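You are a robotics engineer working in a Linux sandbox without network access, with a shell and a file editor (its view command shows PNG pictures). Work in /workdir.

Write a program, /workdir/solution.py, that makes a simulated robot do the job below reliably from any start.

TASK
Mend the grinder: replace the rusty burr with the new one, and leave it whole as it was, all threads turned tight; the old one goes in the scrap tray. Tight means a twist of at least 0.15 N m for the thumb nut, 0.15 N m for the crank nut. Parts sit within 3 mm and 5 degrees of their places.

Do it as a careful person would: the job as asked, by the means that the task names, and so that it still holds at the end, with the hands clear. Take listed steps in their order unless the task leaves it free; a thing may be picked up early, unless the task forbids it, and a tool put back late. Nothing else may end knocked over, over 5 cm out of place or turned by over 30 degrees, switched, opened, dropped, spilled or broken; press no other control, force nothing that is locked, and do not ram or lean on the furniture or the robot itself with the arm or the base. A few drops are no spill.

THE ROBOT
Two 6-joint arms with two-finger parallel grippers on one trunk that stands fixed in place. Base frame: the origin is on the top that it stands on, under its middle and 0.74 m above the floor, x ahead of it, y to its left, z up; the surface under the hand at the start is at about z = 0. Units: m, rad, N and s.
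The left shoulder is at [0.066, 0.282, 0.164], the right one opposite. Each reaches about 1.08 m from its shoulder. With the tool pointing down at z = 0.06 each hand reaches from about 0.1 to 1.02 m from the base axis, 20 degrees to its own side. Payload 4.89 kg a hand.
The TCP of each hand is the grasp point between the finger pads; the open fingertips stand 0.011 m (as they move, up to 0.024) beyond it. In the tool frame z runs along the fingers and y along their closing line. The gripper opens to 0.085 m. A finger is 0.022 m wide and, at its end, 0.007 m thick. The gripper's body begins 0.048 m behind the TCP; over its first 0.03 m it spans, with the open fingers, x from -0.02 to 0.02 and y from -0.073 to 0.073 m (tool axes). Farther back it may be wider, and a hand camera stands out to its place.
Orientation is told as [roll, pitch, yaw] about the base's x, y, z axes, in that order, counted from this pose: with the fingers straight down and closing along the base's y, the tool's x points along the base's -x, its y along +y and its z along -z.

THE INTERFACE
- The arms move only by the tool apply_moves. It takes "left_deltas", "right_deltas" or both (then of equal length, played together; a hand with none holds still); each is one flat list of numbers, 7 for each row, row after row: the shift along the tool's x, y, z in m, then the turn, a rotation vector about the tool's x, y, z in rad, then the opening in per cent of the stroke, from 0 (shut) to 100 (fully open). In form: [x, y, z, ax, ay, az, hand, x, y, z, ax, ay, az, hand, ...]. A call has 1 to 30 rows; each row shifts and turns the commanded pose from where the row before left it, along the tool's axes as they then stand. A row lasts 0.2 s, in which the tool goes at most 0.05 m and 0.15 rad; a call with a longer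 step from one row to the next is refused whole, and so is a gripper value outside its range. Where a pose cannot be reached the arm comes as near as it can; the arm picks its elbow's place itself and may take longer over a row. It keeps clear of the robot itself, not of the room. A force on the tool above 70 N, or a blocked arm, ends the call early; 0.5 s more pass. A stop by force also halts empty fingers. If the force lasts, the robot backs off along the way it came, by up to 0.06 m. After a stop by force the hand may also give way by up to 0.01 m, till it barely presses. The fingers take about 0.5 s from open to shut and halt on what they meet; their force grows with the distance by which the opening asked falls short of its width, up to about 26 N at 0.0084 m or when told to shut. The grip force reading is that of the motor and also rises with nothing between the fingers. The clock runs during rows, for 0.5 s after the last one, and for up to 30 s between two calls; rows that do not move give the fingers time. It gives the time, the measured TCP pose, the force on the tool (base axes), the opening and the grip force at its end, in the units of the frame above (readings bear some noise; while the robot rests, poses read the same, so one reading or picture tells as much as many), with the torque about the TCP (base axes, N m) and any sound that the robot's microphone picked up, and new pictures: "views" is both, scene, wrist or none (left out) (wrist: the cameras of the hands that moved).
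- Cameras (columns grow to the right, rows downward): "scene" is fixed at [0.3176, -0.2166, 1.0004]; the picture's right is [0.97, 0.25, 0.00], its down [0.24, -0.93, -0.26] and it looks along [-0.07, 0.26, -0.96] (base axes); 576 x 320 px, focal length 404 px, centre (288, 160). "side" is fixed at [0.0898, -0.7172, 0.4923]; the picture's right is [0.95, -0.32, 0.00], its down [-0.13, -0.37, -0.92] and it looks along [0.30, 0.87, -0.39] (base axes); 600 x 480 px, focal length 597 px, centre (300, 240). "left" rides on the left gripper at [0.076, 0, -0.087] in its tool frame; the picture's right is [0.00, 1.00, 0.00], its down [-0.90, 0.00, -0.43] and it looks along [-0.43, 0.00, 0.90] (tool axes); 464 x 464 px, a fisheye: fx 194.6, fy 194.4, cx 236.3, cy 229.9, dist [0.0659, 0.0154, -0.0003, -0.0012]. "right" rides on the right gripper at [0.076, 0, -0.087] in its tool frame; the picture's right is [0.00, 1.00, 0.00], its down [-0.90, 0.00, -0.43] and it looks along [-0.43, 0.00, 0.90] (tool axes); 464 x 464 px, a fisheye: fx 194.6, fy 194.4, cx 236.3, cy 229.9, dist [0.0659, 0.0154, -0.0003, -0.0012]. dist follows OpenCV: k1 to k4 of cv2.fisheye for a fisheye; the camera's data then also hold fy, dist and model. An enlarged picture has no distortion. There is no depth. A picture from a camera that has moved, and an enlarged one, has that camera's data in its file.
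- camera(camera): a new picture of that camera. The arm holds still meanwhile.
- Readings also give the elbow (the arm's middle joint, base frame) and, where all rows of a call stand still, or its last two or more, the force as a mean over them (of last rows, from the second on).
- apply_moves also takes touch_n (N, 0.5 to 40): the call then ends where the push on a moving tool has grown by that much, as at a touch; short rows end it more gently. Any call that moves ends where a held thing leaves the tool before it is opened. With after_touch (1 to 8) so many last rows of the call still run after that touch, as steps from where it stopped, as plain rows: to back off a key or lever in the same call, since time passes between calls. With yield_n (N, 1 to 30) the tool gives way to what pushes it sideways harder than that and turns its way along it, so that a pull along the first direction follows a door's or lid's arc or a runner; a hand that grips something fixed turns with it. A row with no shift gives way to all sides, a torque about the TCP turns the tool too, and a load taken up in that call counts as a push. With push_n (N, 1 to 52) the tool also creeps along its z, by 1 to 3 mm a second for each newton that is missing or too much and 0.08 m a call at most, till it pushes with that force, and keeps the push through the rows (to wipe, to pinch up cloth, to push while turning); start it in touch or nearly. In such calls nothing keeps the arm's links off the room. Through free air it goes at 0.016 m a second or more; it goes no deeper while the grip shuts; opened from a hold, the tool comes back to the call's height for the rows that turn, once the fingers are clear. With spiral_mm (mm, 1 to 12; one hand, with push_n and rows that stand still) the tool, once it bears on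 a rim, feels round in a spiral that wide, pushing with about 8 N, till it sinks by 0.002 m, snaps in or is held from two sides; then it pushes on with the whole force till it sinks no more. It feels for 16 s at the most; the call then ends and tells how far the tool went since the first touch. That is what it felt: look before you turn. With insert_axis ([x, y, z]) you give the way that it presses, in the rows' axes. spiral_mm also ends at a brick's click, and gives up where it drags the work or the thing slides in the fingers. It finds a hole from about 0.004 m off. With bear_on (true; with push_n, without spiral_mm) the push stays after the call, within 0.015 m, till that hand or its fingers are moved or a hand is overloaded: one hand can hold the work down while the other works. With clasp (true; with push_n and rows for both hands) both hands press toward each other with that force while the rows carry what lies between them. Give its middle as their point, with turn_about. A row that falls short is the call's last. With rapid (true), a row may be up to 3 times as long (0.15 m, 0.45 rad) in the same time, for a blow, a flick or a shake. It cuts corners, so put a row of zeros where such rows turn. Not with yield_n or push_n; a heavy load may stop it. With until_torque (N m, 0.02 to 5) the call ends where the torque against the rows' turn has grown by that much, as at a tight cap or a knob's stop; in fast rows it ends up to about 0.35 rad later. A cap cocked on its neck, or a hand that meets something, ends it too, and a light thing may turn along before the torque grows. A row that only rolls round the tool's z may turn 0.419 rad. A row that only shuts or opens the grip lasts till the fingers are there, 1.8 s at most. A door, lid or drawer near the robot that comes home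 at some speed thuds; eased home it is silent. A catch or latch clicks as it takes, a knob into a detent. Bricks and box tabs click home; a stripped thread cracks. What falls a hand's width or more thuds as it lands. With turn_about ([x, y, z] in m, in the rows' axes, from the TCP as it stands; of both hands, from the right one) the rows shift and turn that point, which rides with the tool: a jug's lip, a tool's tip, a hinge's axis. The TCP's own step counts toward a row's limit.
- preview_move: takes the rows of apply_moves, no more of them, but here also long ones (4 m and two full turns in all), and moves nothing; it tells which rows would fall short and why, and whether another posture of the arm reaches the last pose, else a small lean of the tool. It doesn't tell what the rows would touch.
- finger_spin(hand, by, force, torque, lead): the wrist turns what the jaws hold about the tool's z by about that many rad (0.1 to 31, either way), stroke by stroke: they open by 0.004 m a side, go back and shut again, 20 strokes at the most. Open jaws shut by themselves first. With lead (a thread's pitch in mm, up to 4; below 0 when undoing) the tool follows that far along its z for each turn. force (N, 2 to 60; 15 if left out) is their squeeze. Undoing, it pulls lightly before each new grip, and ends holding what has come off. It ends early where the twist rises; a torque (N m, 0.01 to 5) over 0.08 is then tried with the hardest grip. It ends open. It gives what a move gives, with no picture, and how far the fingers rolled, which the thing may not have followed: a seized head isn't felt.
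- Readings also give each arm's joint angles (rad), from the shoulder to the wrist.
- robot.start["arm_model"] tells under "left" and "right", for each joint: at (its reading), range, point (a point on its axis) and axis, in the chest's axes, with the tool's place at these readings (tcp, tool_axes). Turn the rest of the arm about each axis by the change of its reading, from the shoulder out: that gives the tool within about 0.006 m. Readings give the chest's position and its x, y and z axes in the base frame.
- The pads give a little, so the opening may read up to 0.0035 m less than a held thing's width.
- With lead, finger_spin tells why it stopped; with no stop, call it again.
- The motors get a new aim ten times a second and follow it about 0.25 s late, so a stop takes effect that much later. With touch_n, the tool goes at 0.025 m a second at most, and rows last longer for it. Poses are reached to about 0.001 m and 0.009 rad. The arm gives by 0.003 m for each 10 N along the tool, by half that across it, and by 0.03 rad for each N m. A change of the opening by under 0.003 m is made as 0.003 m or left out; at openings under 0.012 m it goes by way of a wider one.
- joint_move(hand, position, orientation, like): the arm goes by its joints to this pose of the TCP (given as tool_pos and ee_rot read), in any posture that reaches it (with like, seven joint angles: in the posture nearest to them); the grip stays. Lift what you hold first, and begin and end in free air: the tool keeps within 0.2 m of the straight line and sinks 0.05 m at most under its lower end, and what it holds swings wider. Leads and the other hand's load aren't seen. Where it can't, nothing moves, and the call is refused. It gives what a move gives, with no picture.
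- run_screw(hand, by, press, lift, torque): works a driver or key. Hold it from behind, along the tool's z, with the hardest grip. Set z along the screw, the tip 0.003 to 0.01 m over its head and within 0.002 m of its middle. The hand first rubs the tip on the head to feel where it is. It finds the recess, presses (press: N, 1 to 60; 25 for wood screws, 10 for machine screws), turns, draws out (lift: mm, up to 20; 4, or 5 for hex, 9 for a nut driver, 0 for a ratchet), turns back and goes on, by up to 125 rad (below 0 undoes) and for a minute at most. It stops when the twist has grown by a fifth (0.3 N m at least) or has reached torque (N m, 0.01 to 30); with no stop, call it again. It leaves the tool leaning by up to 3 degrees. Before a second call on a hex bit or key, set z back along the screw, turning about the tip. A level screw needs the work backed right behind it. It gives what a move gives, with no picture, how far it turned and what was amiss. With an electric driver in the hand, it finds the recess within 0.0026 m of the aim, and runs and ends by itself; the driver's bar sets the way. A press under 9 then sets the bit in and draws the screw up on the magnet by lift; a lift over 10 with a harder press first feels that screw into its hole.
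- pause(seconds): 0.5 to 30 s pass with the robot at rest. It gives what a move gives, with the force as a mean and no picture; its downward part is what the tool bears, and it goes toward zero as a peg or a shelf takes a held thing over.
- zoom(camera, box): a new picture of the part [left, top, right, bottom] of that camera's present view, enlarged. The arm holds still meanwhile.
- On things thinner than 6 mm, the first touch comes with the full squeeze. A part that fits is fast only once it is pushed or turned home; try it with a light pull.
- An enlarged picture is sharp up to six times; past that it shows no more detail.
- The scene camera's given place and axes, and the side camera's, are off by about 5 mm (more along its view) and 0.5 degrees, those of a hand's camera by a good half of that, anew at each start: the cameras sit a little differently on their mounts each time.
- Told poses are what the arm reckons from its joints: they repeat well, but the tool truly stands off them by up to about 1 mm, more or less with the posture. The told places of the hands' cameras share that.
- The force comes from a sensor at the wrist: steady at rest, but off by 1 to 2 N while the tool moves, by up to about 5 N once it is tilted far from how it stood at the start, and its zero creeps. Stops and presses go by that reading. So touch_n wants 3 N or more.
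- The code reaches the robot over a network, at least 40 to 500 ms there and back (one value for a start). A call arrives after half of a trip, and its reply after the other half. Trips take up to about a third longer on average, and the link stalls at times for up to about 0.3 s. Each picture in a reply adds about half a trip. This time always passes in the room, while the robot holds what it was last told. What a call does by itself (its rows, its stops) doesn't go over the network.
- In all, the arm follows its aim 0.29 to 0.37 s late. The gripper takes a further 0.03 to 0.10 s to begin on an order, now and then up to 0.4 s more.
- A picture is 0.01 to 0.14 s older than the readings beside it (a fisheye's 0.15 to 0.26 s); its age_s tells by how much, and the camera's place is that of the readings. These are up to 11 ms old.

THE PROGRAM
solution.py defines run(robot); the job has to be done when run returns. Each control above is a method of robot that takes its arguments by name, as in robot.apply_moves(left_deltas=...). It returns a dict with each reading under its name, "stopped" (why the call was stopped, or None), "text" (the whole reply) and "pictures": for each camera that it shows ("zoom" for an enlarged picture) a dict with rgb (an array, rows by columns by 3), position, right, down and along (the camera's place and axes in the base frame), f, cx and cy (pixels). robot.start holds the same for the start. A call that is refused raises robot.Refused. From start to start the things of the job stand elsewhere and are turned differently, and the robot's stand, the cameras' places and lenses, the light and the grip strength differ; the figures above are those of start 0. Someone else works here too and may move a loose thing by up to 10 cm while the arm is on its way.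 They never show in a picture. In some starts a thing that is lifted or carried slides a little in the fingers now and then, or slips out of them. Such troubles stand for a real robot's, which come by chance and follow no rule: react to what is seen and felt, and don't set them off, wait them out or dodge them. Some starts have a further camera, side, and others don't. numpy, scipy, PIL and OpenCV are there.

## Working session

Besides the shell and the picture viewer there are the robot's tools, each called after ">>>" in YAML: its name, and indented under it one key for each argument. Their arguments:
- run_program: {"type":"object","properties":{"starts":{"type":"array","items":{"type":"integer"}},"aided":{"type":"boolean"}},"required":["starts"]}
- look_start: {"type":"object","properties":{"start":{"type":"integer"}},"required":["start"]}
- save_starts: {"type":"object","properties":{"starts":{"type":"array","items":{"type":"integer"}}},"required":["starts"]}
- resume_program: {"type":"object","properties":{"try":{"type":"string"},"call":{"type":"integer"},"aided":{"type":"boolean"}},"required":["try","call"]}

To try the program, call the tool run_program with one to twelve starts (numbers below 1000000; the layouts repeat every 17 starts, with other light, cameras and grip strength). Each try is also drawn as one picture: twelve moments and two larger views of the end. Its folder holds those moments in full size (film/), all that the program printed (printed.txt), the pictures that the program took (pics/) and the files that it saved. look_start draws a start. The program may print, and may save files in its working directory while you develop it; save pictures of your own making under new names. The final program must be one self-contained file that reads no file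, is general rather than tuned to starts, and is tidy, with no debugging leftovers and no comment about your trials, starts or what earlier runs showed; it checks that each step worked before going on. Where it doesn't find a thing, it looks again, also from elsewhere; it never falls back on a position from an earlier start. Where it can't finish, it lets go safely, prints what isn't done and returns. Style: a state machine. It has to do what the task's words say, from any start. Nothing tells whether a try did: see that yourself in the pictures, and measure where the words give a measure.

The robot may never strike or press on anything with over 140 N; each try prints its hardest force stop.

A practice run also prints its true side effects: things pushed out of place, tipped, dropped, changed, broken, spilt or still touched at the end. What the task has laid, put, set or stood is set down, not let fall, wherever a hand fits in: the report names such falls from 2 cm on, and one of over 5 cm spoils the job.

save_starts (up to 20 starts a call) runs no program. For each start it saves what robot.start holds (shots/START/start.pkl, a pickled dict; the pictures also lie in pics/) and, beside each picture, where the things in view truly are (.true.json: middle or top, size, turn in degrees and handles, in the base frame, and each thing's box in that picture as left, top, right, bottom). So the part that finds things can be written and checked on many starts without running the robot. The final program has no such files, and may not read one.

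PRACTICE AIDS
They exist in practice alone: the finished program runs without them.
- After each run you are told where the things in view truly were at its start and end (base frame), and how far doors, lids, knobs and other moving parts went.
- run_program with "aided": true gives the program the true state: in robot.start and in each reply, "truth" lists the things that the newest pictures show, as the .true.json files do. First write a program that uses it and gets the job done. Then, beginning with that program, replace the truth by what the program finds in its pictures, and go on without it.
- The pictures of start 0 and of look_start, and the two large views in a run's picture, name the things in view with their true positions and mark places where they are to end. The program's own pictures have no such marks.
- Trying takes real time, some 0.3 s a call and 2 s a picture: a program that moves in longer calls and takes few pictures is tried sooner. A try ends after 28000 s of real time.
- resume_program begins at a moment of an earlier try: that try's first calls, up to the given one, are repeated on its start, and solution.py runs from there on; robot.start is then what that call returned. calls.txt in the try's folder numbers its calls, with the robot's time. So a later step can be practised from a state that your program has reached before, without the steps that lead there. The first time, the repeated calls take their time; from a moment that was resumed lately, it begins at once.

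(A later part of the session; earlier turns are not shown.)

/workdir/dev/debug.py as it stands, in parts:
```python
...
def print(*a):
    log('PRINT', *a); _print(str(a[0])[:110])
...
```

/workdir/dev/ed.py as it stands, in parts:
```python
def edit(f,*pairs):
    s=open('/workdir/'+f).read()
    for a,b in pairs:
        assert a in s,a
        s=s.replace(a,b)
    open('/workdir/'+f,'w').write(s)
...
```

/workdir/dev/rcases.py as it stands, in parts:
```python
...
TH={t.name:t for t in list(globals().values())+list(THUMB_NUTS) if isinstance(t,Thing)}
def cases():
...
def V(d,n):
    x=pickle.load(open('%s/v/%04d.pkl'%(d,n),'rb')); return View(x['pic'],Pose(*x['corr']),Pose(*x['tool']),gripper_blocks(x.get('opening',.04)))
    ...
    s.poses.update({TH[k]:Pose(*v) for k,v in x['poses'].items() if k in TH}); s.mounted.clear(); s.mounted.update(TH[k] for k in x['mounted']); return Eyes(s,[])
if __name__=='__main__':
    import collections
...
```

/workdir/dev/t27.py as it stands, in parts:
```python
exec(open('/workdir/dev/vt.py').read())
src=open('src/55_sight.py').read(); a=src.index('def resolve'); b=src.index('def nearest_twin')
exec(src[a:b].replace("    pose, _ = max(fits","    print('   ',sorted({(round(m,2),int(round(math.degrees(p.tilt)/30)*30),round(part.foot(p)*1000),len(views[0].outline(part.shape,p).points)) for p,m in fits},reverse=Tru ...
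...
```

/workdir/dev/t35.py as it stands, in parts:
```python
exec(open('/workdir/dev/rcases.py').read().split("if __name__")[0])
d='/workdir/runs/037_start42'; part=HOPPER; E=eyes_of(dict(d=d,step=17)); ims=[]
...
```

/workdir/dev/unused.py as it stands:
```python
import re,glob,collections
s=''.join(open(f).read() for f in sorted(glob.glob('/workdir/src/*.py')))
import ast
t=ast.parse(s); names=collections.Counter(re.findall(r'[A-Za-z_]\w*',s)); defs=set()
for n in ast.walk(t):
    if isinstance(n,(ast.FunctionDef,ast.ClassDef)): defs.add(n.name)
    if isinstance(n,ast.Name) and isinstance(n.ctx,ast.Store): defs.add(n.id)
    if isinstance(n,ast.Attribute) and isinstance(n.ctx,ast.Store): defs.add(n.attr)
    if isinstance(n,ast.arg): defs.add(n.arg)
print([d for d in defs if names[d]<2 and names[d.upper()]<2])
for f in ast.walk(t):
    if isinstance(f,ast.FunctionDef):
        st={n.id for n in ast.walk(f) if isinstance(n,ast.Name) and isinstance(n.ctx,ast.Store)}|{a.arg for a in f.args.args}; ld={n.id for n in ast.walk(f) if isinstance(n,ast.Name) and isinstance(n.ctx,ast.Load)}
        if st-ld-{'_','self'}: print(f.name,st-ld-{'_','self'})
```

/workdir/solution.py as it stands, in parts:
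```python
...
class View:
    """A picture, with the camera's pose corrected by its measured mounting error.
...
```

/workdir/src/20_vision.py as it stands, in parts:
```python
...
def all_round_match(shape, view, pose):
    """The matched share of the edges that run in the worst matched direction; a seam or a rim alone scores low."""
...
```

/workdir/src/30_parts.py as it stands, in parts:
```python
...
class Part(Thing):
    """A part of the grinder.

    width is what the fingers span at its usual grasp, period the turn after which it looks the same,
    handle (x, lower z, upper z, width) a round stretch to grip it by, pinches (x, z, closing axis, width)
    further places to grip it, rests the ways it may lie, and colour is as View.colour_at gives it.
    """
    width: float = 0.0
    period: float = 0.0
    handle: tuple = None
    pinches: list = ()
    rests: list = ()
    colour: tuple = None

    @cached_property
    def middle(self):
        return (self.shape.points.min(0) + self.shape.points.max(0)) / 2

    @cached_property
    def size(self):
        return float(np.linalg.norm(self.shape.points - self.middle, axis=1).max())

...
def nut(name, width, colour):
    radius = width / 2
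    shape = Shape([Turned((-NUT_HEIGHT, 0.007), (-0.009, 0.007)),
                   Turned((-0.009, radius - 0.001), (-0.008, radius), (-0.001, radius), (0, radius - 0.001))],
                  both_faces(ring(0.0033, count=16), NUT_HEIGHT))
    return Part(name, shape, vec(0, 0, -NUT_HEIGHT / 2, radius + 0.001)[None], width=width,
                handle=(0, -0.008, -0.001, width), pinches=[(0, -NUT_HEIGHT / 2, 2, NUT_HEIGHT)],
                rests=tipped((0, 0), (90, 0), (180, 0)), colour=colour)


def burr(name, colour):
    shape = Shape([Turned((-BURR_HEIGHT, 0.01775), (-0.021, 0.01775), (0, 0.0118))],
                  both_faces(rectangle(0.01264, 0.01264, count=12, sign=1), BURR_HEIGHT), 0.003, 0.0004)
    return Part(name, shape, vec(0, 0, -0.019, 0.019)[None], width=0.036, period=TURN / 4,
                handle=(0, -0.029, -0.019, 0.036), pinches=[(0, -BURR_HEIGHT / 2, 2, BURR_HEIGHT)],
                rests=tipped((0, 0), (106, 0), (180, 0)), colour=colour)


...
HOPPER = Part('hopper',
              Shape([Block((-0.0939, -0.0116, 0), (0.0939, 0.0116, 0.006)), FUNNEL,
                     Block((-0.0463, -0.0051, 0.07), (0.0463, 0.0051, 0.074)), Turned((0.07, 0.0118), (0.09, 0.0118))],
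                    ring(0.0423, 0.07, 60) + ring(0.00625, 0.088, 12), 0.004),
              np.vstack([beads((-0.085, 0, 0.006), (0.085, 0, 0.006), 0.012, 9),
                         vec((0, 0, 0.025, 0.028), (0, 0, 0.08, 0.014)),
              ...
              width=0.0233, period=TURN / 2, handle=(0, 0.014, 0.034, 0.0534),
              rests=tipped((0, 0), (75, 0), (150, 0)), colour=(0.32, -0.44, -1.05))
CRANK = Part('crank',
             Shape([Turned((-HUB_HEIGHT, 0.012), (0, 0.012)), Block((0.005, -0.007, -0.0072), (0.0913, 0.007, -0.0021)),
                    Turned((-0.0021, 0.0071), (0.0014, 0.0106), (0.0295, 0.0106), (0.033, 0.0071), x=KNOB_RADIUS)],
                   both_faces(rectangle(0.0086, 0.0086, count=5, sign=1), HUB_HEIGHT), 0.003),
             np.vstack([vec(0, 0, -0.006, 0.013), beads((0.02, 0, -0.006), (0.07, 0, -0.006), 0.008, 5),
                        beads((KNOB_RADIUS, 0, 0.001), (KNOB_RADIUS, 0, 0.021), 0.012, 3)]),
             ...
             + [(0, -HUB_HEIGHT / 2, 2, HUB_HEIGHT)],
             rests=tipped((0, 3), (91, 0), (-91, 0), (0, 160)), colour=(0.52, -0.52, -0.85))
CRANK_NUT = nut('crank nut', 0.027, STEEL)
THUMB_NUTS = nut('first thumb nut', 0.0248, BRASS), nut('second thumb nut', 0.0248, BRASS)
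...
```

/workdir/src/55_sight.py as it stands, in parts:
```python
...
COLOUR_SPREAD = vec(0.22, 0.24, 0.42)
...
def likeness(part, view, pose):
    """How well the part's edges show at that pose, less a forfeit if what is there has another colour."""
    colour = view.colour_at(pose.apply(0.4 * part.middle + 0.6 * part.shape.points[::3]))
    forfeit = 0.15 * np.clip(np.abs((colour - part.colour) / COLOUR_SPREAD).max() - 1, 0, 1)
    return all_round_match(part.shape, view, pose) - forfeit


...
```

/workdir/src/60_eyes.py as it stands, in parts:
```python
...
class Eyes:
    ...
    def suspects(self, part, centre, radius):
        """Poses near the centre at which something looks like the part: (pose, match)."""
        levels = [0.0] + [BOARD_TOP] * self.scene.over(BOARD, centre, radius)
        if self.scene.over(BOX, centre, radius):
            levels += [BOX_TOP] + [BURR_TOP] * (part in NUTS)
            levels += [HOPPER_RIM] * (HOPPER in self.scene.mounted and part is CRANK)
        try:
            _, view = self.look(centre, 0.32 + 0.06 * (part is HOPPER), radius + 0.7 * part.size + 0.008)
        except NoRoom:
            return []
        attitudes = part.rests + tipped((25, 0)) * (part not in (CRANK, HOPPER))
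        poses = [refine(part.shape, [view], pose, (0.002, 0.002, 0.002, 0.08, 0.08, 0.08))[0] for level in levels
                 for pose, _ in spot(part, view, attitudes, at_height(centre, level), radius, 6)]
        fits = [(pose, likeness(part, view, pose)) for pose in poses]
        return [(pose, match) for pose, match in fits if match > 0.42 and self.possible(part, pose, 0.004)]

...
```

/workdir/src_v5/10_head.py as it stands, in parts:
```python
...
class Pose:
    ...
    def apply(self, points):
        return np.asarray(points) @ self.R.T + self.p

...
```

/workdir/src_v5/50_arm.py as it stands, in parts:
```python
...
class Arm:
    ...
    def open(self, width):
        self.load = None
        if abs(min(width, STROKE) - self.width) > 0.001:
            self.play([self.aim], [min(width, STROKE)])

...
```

```bash
cd /workdir && cat > tmp/e.py <<'EOF'
exec(open('dev/ed.py').read())
edit('src/60_eyes.py',("if match > 0.42 and self.possible","if match > 0.43 - part.size and self.possible"))
EOF
python3 tmp/e.py; cat > dev/t36.py <<'EOF'
exec(open('/workdir/dev/rcases.py').read().split("if __name__")[0])
import collections
R=collections.defaultdict(list)
for c in cases():
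    part=TH[c['part']]
    try: views=[V(c['d'],c['n0']),V(c['d'],c['n'])]
    except Exception as e: continue
    s=np.mean([all_round_match(part.shape,v,c['fit']) for v in views]); l=np.mean([likeness(part,v,c['fit']) for v in views])
    ok=math.dist(c['fit'].apply(part.middle),c['c'])<(.025 if part in (CRANK,HOPPER) else .012)
    R[(c['part'].replace('first ','').replace('second ',''),ok)].append((l,s))
for k in sorted(R):
    a=np.array(sorted(R[k]))
    print(k,len(a),' '.join('%.2f(%.2f)'%tuple(r) for r in (a[a[:,1]-a[:,0]>.005] if k[1] else a[-8:])))
EOF
OMP_NUM_THREADS=1 python3 dev/t36.py; awk 'length>120' src/*.py; python3 dev/unused.py; (OMP_NUM_THREADS=1 timeout 280 python3 dev/dry.py 8 | tail -3)
```

```text
('crank', False) 121 0.35(0.35) 0.35(0.35) 0.36(0.36) 0.37(0.38) 0.39(0.39) 0.41(0.41) 0.42(0.42) 0.43(0.51)
('crank', True) 33 0.48(0.63) 0.50(0.65) 0.56(0.71) 0.56(0.71) 0.58(0.73) 0.58(0.73) 0.58(0.73) 0.59(0.74) 0.62(0.77) 0.63(0.78)
('crank nut', False) 185 0.26(0.41) 0.27(0.33) 0.28(0.28) 0.29(0.29) 0.29(0.29) 0.29(0.30) 0.32(0.32) 0.33(0.33)
('crank nut', True) 39 0.18(0.24) 0.53(0.54)
('hopper', False) 14 0.11(0.26) 0.14(0.29) 0.23(0.23) 0.25(0.27) 0.26(0.26) 0.26(0.27) 0.27(0.27) 0.30(0.30)
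('hopper', True) 28 0.67(0.68) 0.67(0.68) 0.69(0.69) 0.69(0.70) 0.69(0.70) 0.70(0.72) 0.71(0.71) 0.71(0.73) 0.71(0.72) 0.72(0.73) 0.73(0.74) 0.73(0.75) 0.74(0.77) 0.76(0.77) 0.76(0.77) 0.77(0.79) 0.78(0.82) 0.78(0.80) 0.82(0.83) 0.83(0.87) 0.84(0.87) 0.86(0.88) 0.87(0.90)
('new burr', False) 132 0.31(0.44) 0.33(0.46) 0.34(0.43) 0.34(0.37) 0.34(0.49) 0.34(0.41) 0.38(0.43) 0.39(0.54)
('new burr', True) 169 0.60(0.64) 0.61(0.62) 0.62(0.64) 0.64(0.66) 0.67(0.69) 0.67(0.69) 0.67(0.69) 0.69(0.71) 0.70(0.72) 0.73(0.76)
('rusty burr', False) 3 0.11(0.11) 0.13(0.28) 0.20(0.20)
('rusty burr', True) 44 0.35(0.39) 0.52(0.58)
('thumb nut', False) 89 0.29(0.44) 0.29(0.44) 0.30(0.45) 0.31(0.46) 0.31(0.46) 0.32(0.32) 0.33(0.48) 0.36(0.38)
('thumb nut', True) 38 0.57(0.59) 0.69(0.69) 0.73(0.74) 0.76(0.77)
['__matmul__', '__add__']
seen_from {'eye'}
edges {'eye'}
start 8
The grinder is mended.
  calls 1465 rows 4211 troubles 0 7s [('l', 'f', np.float64(1.24)), ('l', 's', np.float64(0.31)), ('r', 's', np.float64(0.31))]
```

```bash
cd /workdir && cat > tmp/e.py <<'EOF'
exec(open('dev/ed.py').read())
edit('src/30_parts.py',
("rests the ways it may lie, and colour is as View.colour_at gives it.","rests the ways it may lie, and colours those that prevail on its sides."),
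("    colour: tuple = None\n","    colours: list = ()\n"),
("(90, 0), (180, 0)), colour=colour)","(90, 0), (180, 0)), colours=[colour])"),
("(106, 0), (180, 0)), colour=colour)","(106, 0), (180, 0)), colours=[colour])"),
("colour=(0.32, -0.44, -1.05))","colours=[(0.35, -0.62, -0.75), (0.27, -0.22, -1.3)])"),
("(-91, 0), (0, 160)), colour=(0.52, -0.52, -0.85))","(-91, 0), (0, 160)),\n             colours=[(0.55, -0.53, -0.85), (1.0, -0.47, -0.8)])"))
edit('src/55_sight.py',("np.abs((colour - part.colour) / COLOUR_SPREAD).max() - 1","np.abs((colour - part.colours) / COLOUR_SPREAD).max(1).min() - 1"))
EOF
python3 tmp/e.py; OMP_NUM_THREADS=1 python3 dev/t36.py; awk 'length>120' src/*.py; cat src/*.py > solution.py; python3 -c "import solution"; (OMP_NUM_THREADS=1 timeout 280 python3 dev/dry.py 0,12 | grep -c mended)
```

```text
('crank', False) 121 0.39(0.39) 0.39(0.39) 0.41(0.41) 0.41(0.41) 0.42(0.51) 0.42(0.42) 0.44(0.44) 0.44(0.44)
('crank', True) 33 
('crank nut', False) 185 0.26(0.41) 0.27(0.33) 0.28(0.28) 0.29(0.29) 0.29(0.29) 0.29(0.30) 0.32(0.32) 0.33(0.33)
('crank nut', True) 39 0.18(0.24) 0.53(0.54)
('hopper', False) 14 0.11(0.26) 0.14(0.29) 0.23(0.23) 0.25(0.26) 0.25(0.27) 0.25(0.27) 0.27(0.27) 0.30(0.30)
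('hopper', True) 28 
('new burr', False) 132 0.31(0.44) 0.33(0.46) 0.34(0.43) 0.34(0.37) 0.34(0.49) 0.34(0.41) 0.38(0.43) 0.39(0.54)
('new burr', True) 169 0.60(0.64) 0.61(0.62) 0.62(0.64) 0.64(0.66) 0.67(0.69) 0.67(0.69) 0.67(0.69) 0.69(0.71) 0.70(0.72) 0.73(0.76)
('rusty burr', False) 3 0.11(0.11) 0.13(0.28) 0.20(0.20)
('rusty burr', True) 44 0.35(0.39) 0.52(0.58)
('thumb nut', False) 89 0.29(0.44) 0.29(0.44) 0.30(0.45) 0.31(0.46) 0.31(0.46) 0.32(0.32) 0.33(0.48) 0.36(0.38)
('thumb nut', True) 38 0.57(0.59) 0.69(0.69) 0.73(0.74) 0.76(0.77)
2
```

>>> run_program:
  starts: [314,318,320,321,322,307,309,311,316,319]
  aided: false

```text
start 314: the program ran to its end; ended at 3259 s after 2394 calls; force stops 0; side effects: none; picture: runs/038_start314/film.png
truly, at the start (base frame, m): grinder box middle [0.211, 0.058, 0.053], turned -22.0 degrees; grounds box middle [0.202, 0.035, 0.035], turned -22.0 degrees; grinder spindle middle [0.211, 0.058, 0.137], turned -67.0 degrees; burr middle [0.199, 0.29, 0.022], turned 173.0 degrees; grinder hopper middle [0.211, 0.058, 0.133], turned 23.0 degrees; grinder crank middle [0.228, 0.019, 0.207], turned -67.0 degrees; thumb nut middle [0.136, 0.027, 0.101], turned -22.0 degrees; thumb nut middle [0.287, 0.09, 0.101], turned -22.0 degrees; crank nut middle [0.212, 0.058, 0.205], turned -67.0 degrees; rusty burr middle [0.211, 0.058, 0.107], turned -67.0 degrees; grinder scrap top [0.264, -0.161, 0.004], turned -122.0 degrees; grinder leaflet middle [0.555, 0.003, 0.133], turned -101.0 degrees
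truly, at the end (base frame, m): grinder box middle [0.211, 0.06, 0.053], turned -22.0 degrees; grounds box middle [0.201, 0.037, 0.035], turned -23.0 degrees; grinder spindle middle [0.211, 0.061, 0.137], turned -160.0 degrees; burr middle [0.211, 0.06, 0.107], turned 19.0 degrees; grinder hopper middle [0.211, 0.061, 0.133], turned 23.0 degrees; grinder crank middle [0.227, 0.021, 0.207], turned -68.0 degrees; thumb nut middle [0.135, 0.029, 0.101], turned 120.0 degrees; thumb nut middle [0.287, 0.092, 0.101], turned 148.0 degrees; crank nut middle [0.211, 0.061, 0.204], turned -5.0 degrees; rusty burr middle [0.263, -0.162, 0.019], turned -90.0 degrees; grinder scrap top [0.264, -0.161, 0.004], turned -122.0 degrees; spares board middle [0.243, 0.365, 0.013], turned -74.0 degrees
truly, parts that move: brown mailer right inner wall turns from 90 (shut) to 0 (open) degrees: 0 at the start, 0 to 0 on the way, 0 at the end; brown mailer left outer wall turns from 90 (shut) to 0 (open) degrees: 0 at the start, 0 to 0 on the way, 0 at the end; brown mailer left inner wall turns from 90 (shut) to 0 (open) degrees: 0 at the start, 0 to 0 on the way, 0 at the end
PUT_ON: the crank does not go onto its seat
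The grinder is mended.

start 318: the program ran to its end; ended at 856 s after 419 calls; force stops 0; side effects: none; picture: runs/038_start318/film.png
truly, at the start (base frame, m): grinder box middle [0.211, 0.129, 0.053], turned -73.0 degrees; grounds box middle [0.187, 0.122, 0.035], turned -73.0 degrees; grinder spindle middle [0.21, 0.129, 0.137], turned -118.0 degrees; burr middle [0.381, 0.359, 0.025], turned -91.0 degrees; grinder hopper middle [0.211, 0.129, 0.133], turned -28.0 degrees; grinder crank middle [0.19, 0.091, 0.207], turned -118.0 degrees; thumb nut middle [0.138, 0.168, 0.101], turned -73.0 degrees; thumb nut middle [0.283, 0.091, 0.101], turned -73.0 degrees; crank nut middle [0.21, 0.129, 0.205], turned -118.0 degrees; rusty burr middle [0.211, 0.129, 0.107], turned -118.0 degrees; grinder scrap top [0.333, -0.091, 0.004], turned -104.0 degrees; grinder leaflet middle [0.624, 0.127, 0.133], turned -96.0 degrees
truly, at the end (base frame, m): grinder box middle [0.209, 0.131, 0.053], turned -73.0 degrees; grounds box middle [0.186, 0.123, 0.035], turned -73.0 degrees; grinder spindle middle [0.209, 0.131, 0.137], turned -52.0 degrees; burr middle [0.381, 0.359, 0.025], turned -91.0 degrees; grinder hopper middle [0.209, 0.131, 0.133], turned -28.0 degrees; grinder crank middle [0.379, 0.099, 0.02], turned -106.0 degrees; thumb nut middle [0.114, 0.124, 0.01], turned -117.0 degrees; thumb nut middle [0.282, 0.092, 0.101], turned -73.0 degrees; crank nut middle [0.351, 0.2, 0.007], turned 17.0 degrees; rusty burr middle [0.209, 0.131, 0.107], turned -52.0 degrees; grinder scrap top [0.333, -0.091, 0.004], turned -104.0 degrees; spares board middle [0.351, 0.359, 0.013], turned -80.0 degrees
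UNDO_THUMB_NUT: the first thumb nut is not in the left fingers
MAKE_ROOM: there is no way to take up the first thumb nut
MAKE_ROOM: there is no way to take up the first thumb nut
MAKE_ROOM: there is no way to take up the first thumb nut
MAKE_ROOM: there is no way to take up the first thumb nut
MAKE_ROOM: there is no way to take up the first thumb nut
MAKE_ROOM: there is no way to take up the first thumb nut
MAKE_ROOM: there is no way to take up the first thumb nut
MAKE_ROOM: there is no way to take up the first thumb nut
MAKE_ROOM: there is no way to take up the first thumb nut
Not done: the rusty burr is not in the scrap tray; the new burr is not fitted; the first thumb nut is not fitted; the second thumb nut is not fitted; the crank is not fitted; the crank nut is not fitted

start 320: the program ran to its end; ended at 2237 s after 1319 calls; force stops 0; side effects: none; picture: runs/038_start320/film.png
truly, at the start (base frame, m): grinder box middle [0.195, 0.008, 0.053], turned -87.0 degrees; grounds box middle [0.17, 0.007, 0.035], turned -87.0 degrees; grinder spindle middle [0.195, 0.008, 0.137], turned -132.0 degrees; burr middle [0.408, 0.289, 0.021], turned 18.0 degrees; grinder hopper middle [0.195, 0.008, 0.133], turned -42.0 degrees; grinder crank middle [0.166, -0.024, 0.207], turned -132.0 degrees; thumb nut middle [0.134, 0.063, 0.101], turned -87.0 degrees; thumb nut middle [0.256, -0.047, 0.101], turned -87.0 degrees; crank nut middle [0.194, 0.007, 0.205], turned -132.0 degrees; rusty burr middle [0.195, 0.008, 0.107], turned -132.0 degrees; grinder scrap top [0.372, -0.228, 0.004], turned -98.0 degrees; scrap tray middle [0.372, -0.228, 0.013], turned -98.0 degrees; grinder leaflet middle [0.624, -0.047, 0.133], turned -111.0 degrees
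truly, at the end (base frame, m): grinder box middle [0.194, 0.008, 0.053], turned -87.0 degrees; grounds box middle [0.169, 0.007, 0.035], turned -87.0 degrees; grinder spindle middle [0.194, 0.008, 0.137], turned -135.0 degrees; burr middle [0.194, 0.008, 0.107], turned 44.0 degrees; grinder hopper middle [0.194, 0.008, 0.133], turned -42.0 degrees; grinder crank middle [0.165, -0.023, 0.207], turned -132.0 degrees; thumb nut middle [0.133, 0.063, 0.101], turned -43.0 degrees; thumb nut middle [0.255, -0.047, 0.101], turned 148.0 degrees; crank nut middle [0.194, 0.008, 0.204], turned -113.0 degrees; rusty burr middle [0.372, -0.227, 0.019], turned 23.0 degrees; grinder scrap top [0.372, -0.228, 0.004], turned -98.0 degrees; scrap tray middle [0.372, -0.228, 0.013], turned -98.0 degrees; spares board middle [0.333, 0.283, 0.013], turned -101.0 degrees
The grinder is mended.

start 321: the program ran to its end; ended at 2056 s after 1335 calls; force stops 0; side effects: none; picture: runs/038_start321/film.png
truly, at the start (base frame, m): grinder box middle [0.349, 0.108, 0.053], turned -73.0 degrees; grounds box middle [0.326, 0.1, 0.035], turned -73.0 degrees; grinder spindle middle [0.349, 0.108, 0.137], turned -118.0 degrees; burr middle [0.31, 0.359, 0.025], turned 137.0 degrees; grinder hopper middle [0.349, 0.108, 0.133], turned -28.0 degrees; grinder crank middle [0.329, 0.07, 0.207], turned -118.0 degrees; thumb nut middle [0.277, 0.146, 0.101], turned -73.0 degrees; thumb nut middle [0.422, 0.07, 0.101], turned -73.0 degrees; crank nut middle [0.349, 0.107, 0.205], turned -118.0 degrees; rusty burr middle [0.349, 0.108, 0.107], turned -118.0 degrees; grinder scrap top [0.371, -0.191, 0.004], turned -58.0 degrees; grinder leaflet middle [0.662,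 0.032, 0.133], turned -71.0 degrees; scrap tray middle [0.371, -0.191, 0.013], turned -58.0 degrees; spares board middle [0.341, 0.403, 0.013], turned -96.0 degrees
truly, at the end (base frame, m): grinder box middle [0.348, 0.107, 0.053], turned -73.0 degrees; grounds box middle [0.324, 0.1, 0.035], turned -74.0 degrees; grinder spindle middle [0.348, 0.107, 0.137], turned -119.0 degrees; burr middle [0.348, 0.108, 0.107], turned -29.0 degrees; grinder hopper middle [0.348, 0.107, 0.133], turned -29.0 degrees; grinder crank middle [0.327, 0.07, 0.207], turned -119.0 degrees; thumb nut middle [0.276, 0.146, 0.101], turned -12.0 degrees; thumb nut middle [0.42, 0.068, 0.101], turned 171.0 degrees; crank nut middle [0.348, 0.107, 0.205], turned 72.0 degrees; rusty burr middle [0.372, -0.191, 0.019], turned 0.0 degrees; grinder scrap top [0.371, -0.191, 0.004], turned -58.0 degrees; spares board middle [0.341, 0.403, 0.013], turned -96.0 degrees; scrap tray middle [0.371, -0.191, 0.013], turned -58.0 degrees
truly, parts that move: brown mailer left inner wall turns from 90 (shut) to 0 (open) degrees: 0 at the start, 0 to 0 on the way, 0 at the end; brown mailer right inner wall turns from 90 (shut) to 0 (open) degrees: 0 at the start, 0 to 0 on the way, 0 at the end
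The grinder is mended.

start 322: the program ran to its end; ended at 2023 s after 1326 calls; force stops 0; side effects: none; picture: runs/038_start322/film.png
truly, at the start (base frame, m): grinder box middle [0.37, 0.125, 0.053], turned -76.0 degrees; grounds box middle [0.346, 0.118, 0.035], turned -76.0 degrees; grinder spindle middle [0.37, 0.124, 0.137], turned -121.0 degrees; burr middle [0.356, 0.402, 0.025], turned -124.0 degrees; grinder hopper middle [0.37, 0.125, 0.133], turned -31.0 degrees; grinder crank middle [0.348, 0.088, 0.207], turned -121.0 degrees; thumb nut middle [0.3, 0.167, 0.101], turned -76.0 degrees; thumb nut middle [0.441, 0.082, 0.101], turned -76.0 degrees; crank nut middle [0.37, 0.124, 0.205], turned -121.0 degrees; rusty burr middle [0.37, 0.124, 0.107], turned -121.0 degrees; grinder scrap top [0.343, -0.148, 0.004], turned -127.0 degrees; grinder leaflet middle [0.661, 0.183, 0.133], turned -79.0 degrees; scrap tray middle [0.343, -0.148, 0.013], turned -127.0 degrees; spares board middle [0.37, 0.44, 0.013], turned -90.0 degrees
truly, at the end (base frame, m): grinder box middle [0.368, 0.124, 0.053], turned -76.0 degrees; grounds box middle [0.344, 0.118, 0.035], turned -76.0 degrees; grinder spindle middle [0.368, 0.124, 0.137], turned -128.0 degrees; burr middle [0.368, 0.125, 0.107], turned 141.0 degrees; grinder hopper middle [0.369, 0.125, 0.133], turned -31.0 degrees; grinder crank middle [0.344, 0.09, 0.207], turned -124.0 degrees; thumb nut middle [0.298, 0.167, 0.101], turned -11.0 degrees; thumb nut middle [0.438, 0.081, 0.101], turned 166.0 degrees; crank nut middle [0.368, 0.124, 0.204], turned -105.0 degrees; rusty burr middle [0.344, -0.147, 0.019], turned 0.0 degrees; grinder scrap top [0.343, -0.148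, 0.004], turned -127.0 degrees; spares board middle [0.37, 0.44, 0.013], turned -90.0 degrees
truly, parts that move: brown mailer left outer wall turns from 90 (shut) to 0 (open) degrees: 0 at the start, 0 to 0 on the way, 0 at the end; brown mailer right inner wall turns from 90 (shut) to 0 (open) degrees: 0 at the start, 0 to 0 on the way, 0 at the end
The grinder is mended.

start 307: the program ran to its end; ended at 6003 s after 2209 calls; force stops 0; side effects: none; picture: runs/038_start307/film.png
truly, at the start (base frame, m): grinder box middle [0.257, 0.024, 0.053], turned -132.0 degrees; grounds box middle [0.238, 0.041, 0.035], turned -132.0 degrees; grinder spindle middle [0.256, 0.024, 0.137], turned -177.0 degrees; burr middle [0.283, 0.326, 0.025], turned 9.0 degrees; grinder hopper middle [0.257, 0.024, 0.133], turned -87.0 degrees; grinder crank middle [0.214, 0.022, 0.207], turned -177.0 degrees; thumb nut middle [0.253, 0.106, 0.101], turned -132.0 degrees; thumb nut middle [0.261, -0.058, 0.101], turned -132.0 degrees; crank nut middle [0.256, 0.024, 0.205], turned -177.0 degrees; rusty burr middle [0.256, 0.024, 0.107], turned -177.0 degrees; grinder scrap top [0.268, -0.205, 0.004], turned -122.0 degrees; grinder leaflet middle [0.563, 0.094, 0.133], turned -103.0 degrees
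truly, at the end (base frame, m): grinder box middle [0.256, 0.023, 0.053], turned -132.0 degrees; grounds box middle [0.237, 0.04, 0.035], turned -132.0 degrees; grinder spindle middle [0.257, 0.023, 0.137], turned -55.0 degrees; burr middle [0.283, 0.326, 0.025], turned 9.0 degrees; grinder hopper middle [0.257, 0.023, 0.133], turned -87.0 degrees; grinder crank middle [0.354, 0.174, 0.02], turned -140.0 degrees; thumb nut middle [0.249, 0.201, 0.007], turned -12.0 degrees; thumb nut middle [0.199, -0.125, 0.007], turned -46.0 degrees; crank nut middle [0.376, 0.124, 0.007], turned -16.0 degrees; rusty burr middle [0.257, 0.023, 0.107], turned -54.0 degrees; grinder scrap top [0.268, -0.205, 0.004], turned -122.0 degrees
truly, parts that move: brown mailer right outer wall turns from 90 (shut) to 0 (open) degrees: 0 at the start, 0 to 0 on the way, 0 at the end; brown mailer right wall top turns from 90 (shut) to 0 (open) degrees: 0 at the start, 0 to 0 on the way, 0 at the end; brown mailer right inner wall turns from 90 (shut) to 0 (open) degrees: 0 at the start, 0 to 0 on the way, 0 at the end; brown mailer lid turns from 90 (shut) to 0 (open) degrees: -0 at the start, -0 to -0 on the way, -0 at the end; brown mailer left outer wall turns from 90 (shut) to 0 (open) degrees: 0 at the start, 0 to 0 on the way, 0 at the end; brown mailer left inner wall turns from 90 (shut) to 0 (open) degrees: 0 at the start, 0 to 0 on the way, 0 at the end; brown mailer right lid wing turns from 90 (shut) to 0 (open) degrees: 0 at the start, 0 to 0 on the way, 0 at the end
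LIFT_OFF: the hopper is not in the left fingers
SEARCH: the hopper is nowhere to be seen
SEARCH: the hopper is nowhere to be seen
SEARCH: the hopper is nowhere to be seen
SEARCH: the hopper is nowhere to be seen
SEARCH: the hopper is nowhere to be seen
SEARCH: the hopper is nowhere to be seen
SEARCH: the hopper is nowhere to be seen
STAND_UP: the hopper is not seen where it should be
SEARCH: the hopper is nowhere to be seen
Not done: the rusty burr is not in the scrap tray; the new burr is not fitted; the hopper is not fitted; the first thumb nut is not fitted; the second thumb nut is not fitted; the crank is not fitted; the crank nut is not fitted

start 309: the program ran to its end; ended at 2545 s after 1356 calls; force stops 0; side effects: none; picture: runs/038_start309/film.png
truly, at the start (base frame, m): grinder box middle [0.254, -0.021, 0.053], turned -62.0 degrees; grounds box middle [0.232, -0.033, 0.035], turned -62.0 degrees; grinder spindle middle [0.254, -0.021, 0.137], turned -107.0 degrees; burr middle [0.351, 0.301, 0.025], turned -140.0 degrees; grinder hopper middle [0.254, -0.021, 0.133], turned -17.0 degrees; grinder crank middle [0.242, -0.062, 0.207], turned -107.0 degrees; thumb nut middle [0.175, 0.002, 0.101], turned -62.0 degrees; thumb nut middle [0.333, -0.044, 0.101], turned -62.0 degrees; crank nut middle [0.254, -0.022, 0.205], turned -107.0 degrees; rusty burr middle [0.254, -0.021, 0.107], turned -107.0 degrees; grinder scrap top [0.374, -0.305, 0.004], turned -104.0 degrees; scrap tray middle [0.374, -0.305, 0.013], turned -104.0 degrees
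truly, at the end (base frame, m): grinder box middle [0.254, -0.022, 0.053], turned -62.0 degrees; grounds box middle [0.231, -0.033, 0.035], turned -63.0 degrees; grinder spindle middle [0.254, -0.022, 0.137], turned -109.0 degrees; burr middle [0.254, -0.021, 0.107], turned -109.0 degrees; grinder hopper middle [0.254, -0.022, 0.133], turned -17.0 degrees; grinder crank middle [0.241, -0.062, 0.207], turned -108.0 degrees; thumb nut middle [0.175, 0.003, 0.101], turned -166.0 degrees; thumb nut middle [0.332, -0.046, 0.101], turned -167.0 degrees; crank nut middle [0.254, -0.022, 0.205], turned 65.0 degrees; rusty burr middle [0.374, -0.304, 0.019], turned 45.0 degrees; grinder scrap top [0.374, -0.305, 0.004], turned -104.0 degrees; scrap tray middle [0.374, -0.305, 0.013], turned -104.0 degrees; spares board middle [0.329, 0.228, 0.013], turned -68.0 degrees
START_CRANK_NUT: the crank nut is not seen where it should be
The grinder is mended.

start 311: the program ran to its end; ended at 2702 s after 1421 calls; force stops 0; side effects: none; picture: runs/038_start311/film.png
truly, at the start (base frame, m): grinder box middle [0.384, 0.148, 0.053], turned -51.0 degrees; grounds box middle [0.364, 0.132, 0.035], turned -51.0 degrees; grinder spindle middle [0.384, 0.148, 0.137], turned -96.0 degrees; burr middle [0.371, 0.411, 0.025], turned -9.0 degrees; grinder hopper middle [0.384, 0.148, 0.133], turned -6.0 degrees; grinder crank middle [0.379, 0.105, 0.207], turned -96.0 degrees; thumb nut middle [0.302, 0.157, 0.101], turned -51.0 degrees; thumb nut middle [0.465, 0.139, 0.101], turned -51.0 degrees; crank nut middle [0.384, 0.147, 0.205], turned -96.0 degrees; rusty burr middle [0.384, 0.148, 0.107], turned -96.0 degrees; grinder scrap top [0.322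, -0.121, 0.004], turned -82.0 degrees; grinder leaflet middle [0.689, 0.059, 0.133], turned -78.0 degrees; scrap tray middle [0.322, -0.121, 0.013], turned -82.0 degrees
truly, at the end (base frame, m): grinder box middle [0.382, 0.147, 0.053], turned -51.0 degrees; grounds box middle [0.362, 0.132, 0.035], turned -52.0 degrees; grinder spindle middle [0.383, 0.147, 0.137], turned -98.0 degrees; burr middle [0.382, 0.147, 0.107], turned -99.0 degrees; grinder hopper middle [0.382, 0.147, 0.133], turned -6.0 degrees; grinder crank middle [0.377, 0.105, 0.207], turned -98.0 degrees; thumb nut middle [0.301, 0.156, 0.101], turned 11.0 degrees; thumb nut middle [0.464, 0.138, 0.101], turned -149.0 degrees; crank nut middle [0.383, 0.147, 0.204], turned 101.0 degrees; rusty burr middle [0.323, -0.122, 0.019], turned 23.0 degrees; grinder scrap top [0.322, -0.121, 0.004], turned -82.0 degrees; spares board middle [0.317, 0.354, 0.013], turned -89.0 degrees
truly, parts that move: brown mailer left lid wing turns from 90 (shut) to 0 (open) degrees: 0 at the start, 0 to 0 on the way, 0 at the end; brown mailer lid turns from 90 (shut) to 0 (open) degrees: -0 at the start, -0 to -0 on the way, -0 at the end; brown mailer right outer wall turns from 90 (shut) to 0 (open) degrees: 0 at the start, 0 to 0 on the way, 0 at the end; brown mailer left outer wall turns from 90 (shut) to 0 (open) degrees: 0 at the start, 0 to 0 on the way, 0 at the end; brown mailer right inner wall turns from 90 (shut) to 0 (open) degrees: 0 at the start, 0 to 0 on the way, 0 at the end
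UNDO_THUMB_NUT: the first thumb nut is not in the left fingers
PUT_ON: the hopper is not in the left fingers
PUT_ON: the hopper is not seen where it should be
The grinder is mended.

start 316: the program ran to its end; ended at 2357 s after 1397 calls; force stops 0; side effects: none; picture: runs/038_start316/film.png
truly, at the start (base frame, m): grinder box middle [0.329, 0.038, 0.053], turned -91.0 degrees; grounds box middle [0.304, 0.038, 0.035], turned -91.0 degrees; grinder spindle middle [0.329, 0.037, 0.137], turned -136.0 degrees; burr middle [0.368, 0.309, 0.025], turned -80.0 degrees; grinder hopper middle [0.329, 0.038, 0.133], turned -46.0 degrees; grinder crank middle [0.298, 0.008, 0.207], turned -136.0 degrees; thumb nut middle [0.273, 0.097, 0.101], turned -91.0 degrees; thumb nut middle [0.386, -0.022, 0.101], turned -91.0 degrees; crank nut middle [0.329, 0.037, 0.205], turned -136.0 degrees; rusty burr middle [0.329, 0.037, 0.107], turned -136.0 degrees; grinder scrap top [0.393, -0.193, 0.004], turned -92.0 degrees; scrap tray middle [0.393, -0.193, 0.013], turned -92.0 degrees; grinder leaflet middle [0.621, 0.107, 0.133], turned -95.0 degrees
truly, at the end (base frame, m): grinder box middle [0.327, 0.037, 0.053], turned -91.0 degrees; grounds box middle [0.302, 0.037, 0.035], turned -92.0 degrees; grinder spindle middle [0.327, 0.037, 0.137], turned -138.0 degrees; burr middle [0.327, 0.037, 0.107], turned -138.0 degrees; grinder hopper middle [0.328, 0.037, 0.133], turned -47.0 degrees; grinder crank middle [0.296, 0.009, 0.207], turned -138.0 degrees; thumb nut middle [0.27, 0.096, 0.101], turned 146.0 degrees; thumb nut middle [0.383, -0.022, 0.101], turned 127.0 degrees; crank nut middle [0.327, 0.037, 0.204], turned 30.0 degrees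; rusty burr middle [0.393, -0.193, 0.019], turned 0.0 degrees; grinder scrap top [0.393, -0.193, 0.004], turned -92.0 degrees; spares board middle [0.399, 0.324, 0.013], turned -115.0 degrees; scrap tray middle [0.393, -0.193, 0.013], turned -92.0 degrees
truly, parts that move: brown mailer right inner wall turns from 90 (shut) to 0 (open) degrees: 0 at the start, 0 to 0 on the way, 0 at the end
FIT_THUMB_NUT: the second thumb nut is not in the right fingers
The grinder is mended.

start 319: the program ran to its end; ended at 6225 s after 2324 calls; force stops 0; side effects: none; picture: runs/038_start319/film.png
truly, at the start (base frame, m): grinder box middle [0.373, 0.021, 0.053], turned -150.0 degrees; grounds box middle [0.361, 0.042, 0.035], turned -150.0 degrees; grinder spindle middle [0.373, 0.021, 0.137], turned 165.0 degrees; burr middle [0.406, 0.187, 0.025], turned 60.0 degrees; grinder hopper middle [0.373, 0.021, 0.133], turned -105.0 degrees; grinder crank middle [0.332, 0.032, 0.207], turned 165.0 degrees; thumb nut middle [0.395, 0.1, 0.101], turned -150.0 degrees; thumb nut middle [0.352, -0.058, 0.101], turned -150.0 degrees; crank nut middle [0.373, 0.021, 0.205], turned 165.0 degrees; rusty burr middle [0.373, 0.021, 0.107], turned 165.0 degrees; grinder scrap top [0.337, -0.209, 0.004], turned -108.0 degrees; spares board middle [0.36, 0.239, 0.013], turned -98.0 degrees; grinder leaflet middle [0.689, -0.016, 0.133], turned -100.0 degrees
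truly, at the end (base frame, m): grinder box middle [0.371, 0.021, 0.053], turned -150.0 degrees; grounds box middle [0.358, 0.044, 0.035], turned -150.0 degrees; grinder spindle middle [0.371, 0.021, 0.137], turned 165.0 degrees; burr middle [0.371, 0.022, 0.107], turned 75.0 degrees; grinder hopper middle [0.371, 0.021, 0.133], turned -105.0 degrees; grinder crank middle [0.33, 0.033, 0.207], turned 165.0 degrees; thumb nut middle [0.393, 0.101, 0.101], turned -166.0 degrees; thumb nut middle [0.35, -0.058, 0.101], turned 109.0 degrees; crank nut middle [0.371, 0.022, 0.204], turned 142.0 degrees; rusty burr middle [0.337, -0.212, 0.019], turned -45.0 degrees; grinder scrap top [0.335, -0.212, 0.004], turned -108.0 degrees; scrap tray middle [0.335, -0.212, 0.013], turned -108.0 degrees; spares board middle [0.36, 0.239, 0.013], turned -98.0 degrees
truly, parts that move: brown mailer right outer wall turns from 90 (shut) to 0 (open) degrees: 0 at the start, 0 to 0 on the way, 0 at the end; brown mailer lid turns from 90 (shut) to 0 (open) degrees: -0 at the start, -0 to -0 on the way, -0 at the end; brown mailer right lid wing turns from 90 (shut) to 0 (open) degrees: 0 at the start, 0 to 0 on the way, 0 at the end
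LIFT_OFF: the crank is not in the left fingers
SEARCH: the right arm fell short
SEARCH: the crank is nowhere to be seen
MAKE_ROOM: there is no way to take up the crank
MAKE_ROOM: there is no way to take up the crank
PUT_ON: the hopper is not seen where it should be
The grinder is mended.
```

```bash
cd /workdir; cp -r src src_v6; ls runs/038_start307 runs/038_start307/pics | head -30; ls runs/038_start307/pics | wc -l; grep -n "thud\|left the\|leaves" runs/038_start307/calls.txt | head; sed -n 1,3p runs/038_start307/calls.txt; cat dev/debug.py
```

```text
runs/038_start307:
calls.txt
film
film.png
pics
printed.txt
solution.py

runs/038_start307/pics:
000_left.json
000_left.png
000_right.json
000_right.png
000_scene.json
000_scene.png
000_side.json
000_side.png
005_right.json
005_right.png
010_left.json
010_left.png
014_zoom.json
014_zoom.png
017_zoom.json
017_zoom.png
023_zoom.json
023_zoom.png
026_zoom.json
026_zoom.png
030_zoom.json
1146
1 2.5 s apply_moves
2 5.2 s apply_moves
3 6.3 s pause


# ================================================================ development wrapper (not in the final file)
import pickle, os, traceback, time, io, glob, json
np.set_printoptions(precision=4, suppress=True, linewidth=170)
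_S = dict(calls=0, job=None, steps=0, view=None, cpu=0.0)
HOOKS = []
def log(*a):
    s = ' '.join(str(np.round(x, 4)) if isinstance(x, (float, np.floating, np.ndarray)) else str(x) for x in a)
    with open('log.txt', 'a') as f: f.write('[%d %.0fs] %s\n' % (_S['calls'], _S['job'].link.readings['clock'] if _S['job'] else 0, s))
_call = Link.call
def _logged_call(self, control, **kw):
    cpu = time.process_time() - _S['cpu']
    if cpu > 8: log('   cpu %.0f' % cpu)
    r = _call(self, control, **kw); _S['calls'] += 1; _S['cpu'] = time.process_time()
    skip = ('clock', 'left_', 'right_', 'chest', 'left joints', 'right joints')
    extra = [l for l in r['text'].split('\n') if l and not l.startswith(skip)]
    if control in ('apply_moves', 'pause', 'joint_move') and (r['stopped'] and 'until_torque' not in kw or any('sound' in l or 'heard' in l or 'short' in l for l in extra)): log('   STOP/SOUND', (r['stopped'] or '')[:70], [l[:150] for l in extra if not l.startswith('stopped')])
    with open('trace.txt', 'a') as f:
        f.write('%d %s %s t=%.1f ' % (_S['calls'], control, {k: (len(v)//7 if k.endswith('deltas') else v) for k, v in kw.items()}, r.get('clock', 0)) + ' | '.join('%s %s %s F%s T%s w%s q%s' % (h[0], r[h+'_tool_pos'], r[h+'_ee_rot'], r[h+'_wrist_force'], r[h+'_torque'], r[h+'_opening'], r[h+'_joint angles'][-1]) for h in ('left', 'right') if h+'_tool_pos' in r) + ' ' + str(extra)[:200] + '\n')
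    if r.get('pictures'):
        _S['lastpic'] = list(r['pictures'].values())[0]; _S['lasttruth'] = r.get('truth')
    return r
Link.call = _logged_call
_picture = Arm.picture
def _saved_picture(self, point=None, size=0.0):
    v = _picture(self, point, size); v.number = _S['calls']; v.truth = _S['lasttruth']; _S['view'] = v
    os.makedirs('v', exist_ok=True)
    pickle.dump(dict(pic=_S['lastpic'], corr=(self.correction.p, self.correction.R), tool=(self.pose.p, self.pose.R), side=self.side, truth=v.truth, tone=self.table_tone, opening=self.reading('opening')), open('v/%04d.pkl' % v.number, 'wb'))
    return v
Arm.picture = _saved_picture
_NAMES = {'box': 'grinder box', 'crank': 'grinder crank', 'hopper': 'grinder hopper', 'spindle': 'grinder spindle', 'new burr': 'burr', 'leaflet': 'grinder leaflet', 'board': 'spares board', 'first thumb nut': 'thumb nut', 'second thumb nut': 'thumb nut'}
_THINGS = {t.name: t for t in list(globals().values()) + list(THUMB_NUTS) if isinstance(t, Thing)}
def note(name, p, m, thing=None, tag=''):
    v = _S['view']; n = name.replace('held ', ''); thing = thing or _THINGS.get(n)
    shape = SCREW_TIP if thing is None else _S['job'].eyes.outline(BOX) if thing is BOX else thing.shape
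    im = np.clip(v.rgb * 1.4, 0, 255).astype(np.uint8).copy()
    for u, w in v.project(v.outline(shape, p).placed(p).points):
        if abs(u) < 3000 and abs(w) < 3000: cv2.circle(im, (int(u * 16), int(w * 16)), 16, (0, 255, 0), -1, cv2.LINE_AA, 4)
    cv2.imwrite('v/%04d_%s.jpg' % (v.number, name.replace(' ', '_')), im[..., ::-1])
    pickle.dump((p.p, p.R), open('v/%04d_%s.pose' % (v.number, name.replace(' ', '_')), 'wb'))
    n = _NAMES.get(n, n); mid = p.apply(thing.middle) if isinstance(thing, Part) else p.p
    T = sorted([t for t in (v.truth or []) if t['name'] == n and 'centre' in t], key=lambda t: flat_distance(t['centre'], p.p))
    old = _S['job'].poses.get(thing)
    log(tag + name, 'm=%.2f' % m, np.round(mid * 1000, 1), 'yaw %.1f tilt %.1f' % (math.degrees(p.yaw), math.degrees(p.tilt)),
        ('d=%s' % np.round((p.p - old.p) * 1000, 1)) if old is not None else '', ('| T %s %s %s' % (T[0]['centre'], T[0]['yaw'], T[0]['tilt'])) if T else '')
_accept = Eyes.accept
def _logged_accept(name, pose, match, least):
    note(name, pose, match, tag='' if match >= least else 'REJECT '); return _accept(name, pose, match, least)
Eyes.accept = staticmethod(_logged_accept)
_resolve = resolve
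def resolve(part, *a):
    pose, m = _resolve(part, *a); note(part.name, pose, m, part, 'resolve '); return pose, m
_solve_mounting = solve_mounting
def solve_mounting(s, g):
    r = _solve_mounting(s, g); log('mounting', len(s), r[0].p * 1000, rotvec_of(r[0].R), r[1] * 1000, r[2]); return r
_scan = Eyes.scan
def _logged_scan(self, things):
    r = _scan(self, things); log('scan', *['%s %s %.0f;' % (t.name, np.round(p.p[:2], 3), math.degrees(p.yaw)) for t, p in r.items()]); return r
Eyes.scan = _logged_scan
_suspects = Eyes.suspects
def _logged_suspects(self, part, c, radius):
    r = _suspects(self, part, c, radius); log('suspects', c[:2], ['%s %.2f' % (np.round(p.apply(part.middle), 3), m) for p, m in sorted(r, key=lambda x: -x[1])[:3]]); return r
Eyes.suspects = _logged_suspects
_wring = Hands.wring
def _logged_wring(self, arm, nut_, angle=math.inf):
    r = _wring(self, arm, nut_, angle); msg = '  wring %.2f turns %.2f peak %.2f' % (angle, self.scene.turns[nut_], r)
    if 'truth' in arm.link.robot.start:
        tr = arm.link.call('camera', camera=arm.side).get('truth') or []
        for n in (_NAMES.get(nut_.name, nut_.name), 'grinder spindle' if nut_ is CRANK_NUT else 'grinder box'):
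            T = sorted([t for t in tr if t['name'] == n and 'centre' in t], key=lambda t: flat_distance(t['centre'], arm.pose.p))
            if T: msg += ' | %s z %s yaw %s' % (n[-7:], T[0]['centre'][2], T[0]['yaw'])
    log(msg); return r
Hands.wring = _logged_wring
_stroke = Hands.stroke
def _logged_stroke(self, arm, nut_, angle, **stops):
    r = _stroke(self, arm, nut_, angle, **stops)
    if r[1]: log('  stroke RESIST turns %.2f' % self.scene.turns[nut_])
    return r
Hands.stroke = _logged_stroke
_lower = Hands.lower
def _logged_lower(self, arm, pose, step):
    r = _lower(self, arm, pose, step); log('  lower -> %.1f mm' % (r * 1000)); return r
Hands.lower = _logged_lower
_free = Hands.comes_free
def _logged_free(self, arm):
    r = _free(self, arm); log('  comes_free', r); return r
Hands.comes_free = _logged_free
_step = Job.step
def _logged_step(self):
    if self.state is not State.PLAN:
        log('=====', _S['steps'], self.state.name, self.part.name if self.part else ''); _S['steps'] += 1
    os.makedirs('v', exist_ok=True); pickle.dump(dict(poses={t.name: (p.p, p.R) for t, p in self.poses.items()}, mounted=[t.name for t in self.mounted]), open('v/s%03d.scene' % (_S['steps'] - 1), 'wb'))
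    for hook in HOOKS: hook(self)
    n = len(self.troubles); _step(self)
    if _S['steps'] >= STOP_AT: self.state = State.DONE
Job.step = _logged_step
_print = print
def print(*a):
    log('PRINT', *a); _print(str(a[0])[:110])
def run(robot):
    job = _S['job'] = Job(robot)
    try:
        job.run(); _print('END calls', _S['calls'], 'troubles', len(job.troubles))
    except Exception as e:
        log(traceback.format_exc()); _print('FAIL', job.state, repr(e)[:200], 'calls', _S['calls'])
```

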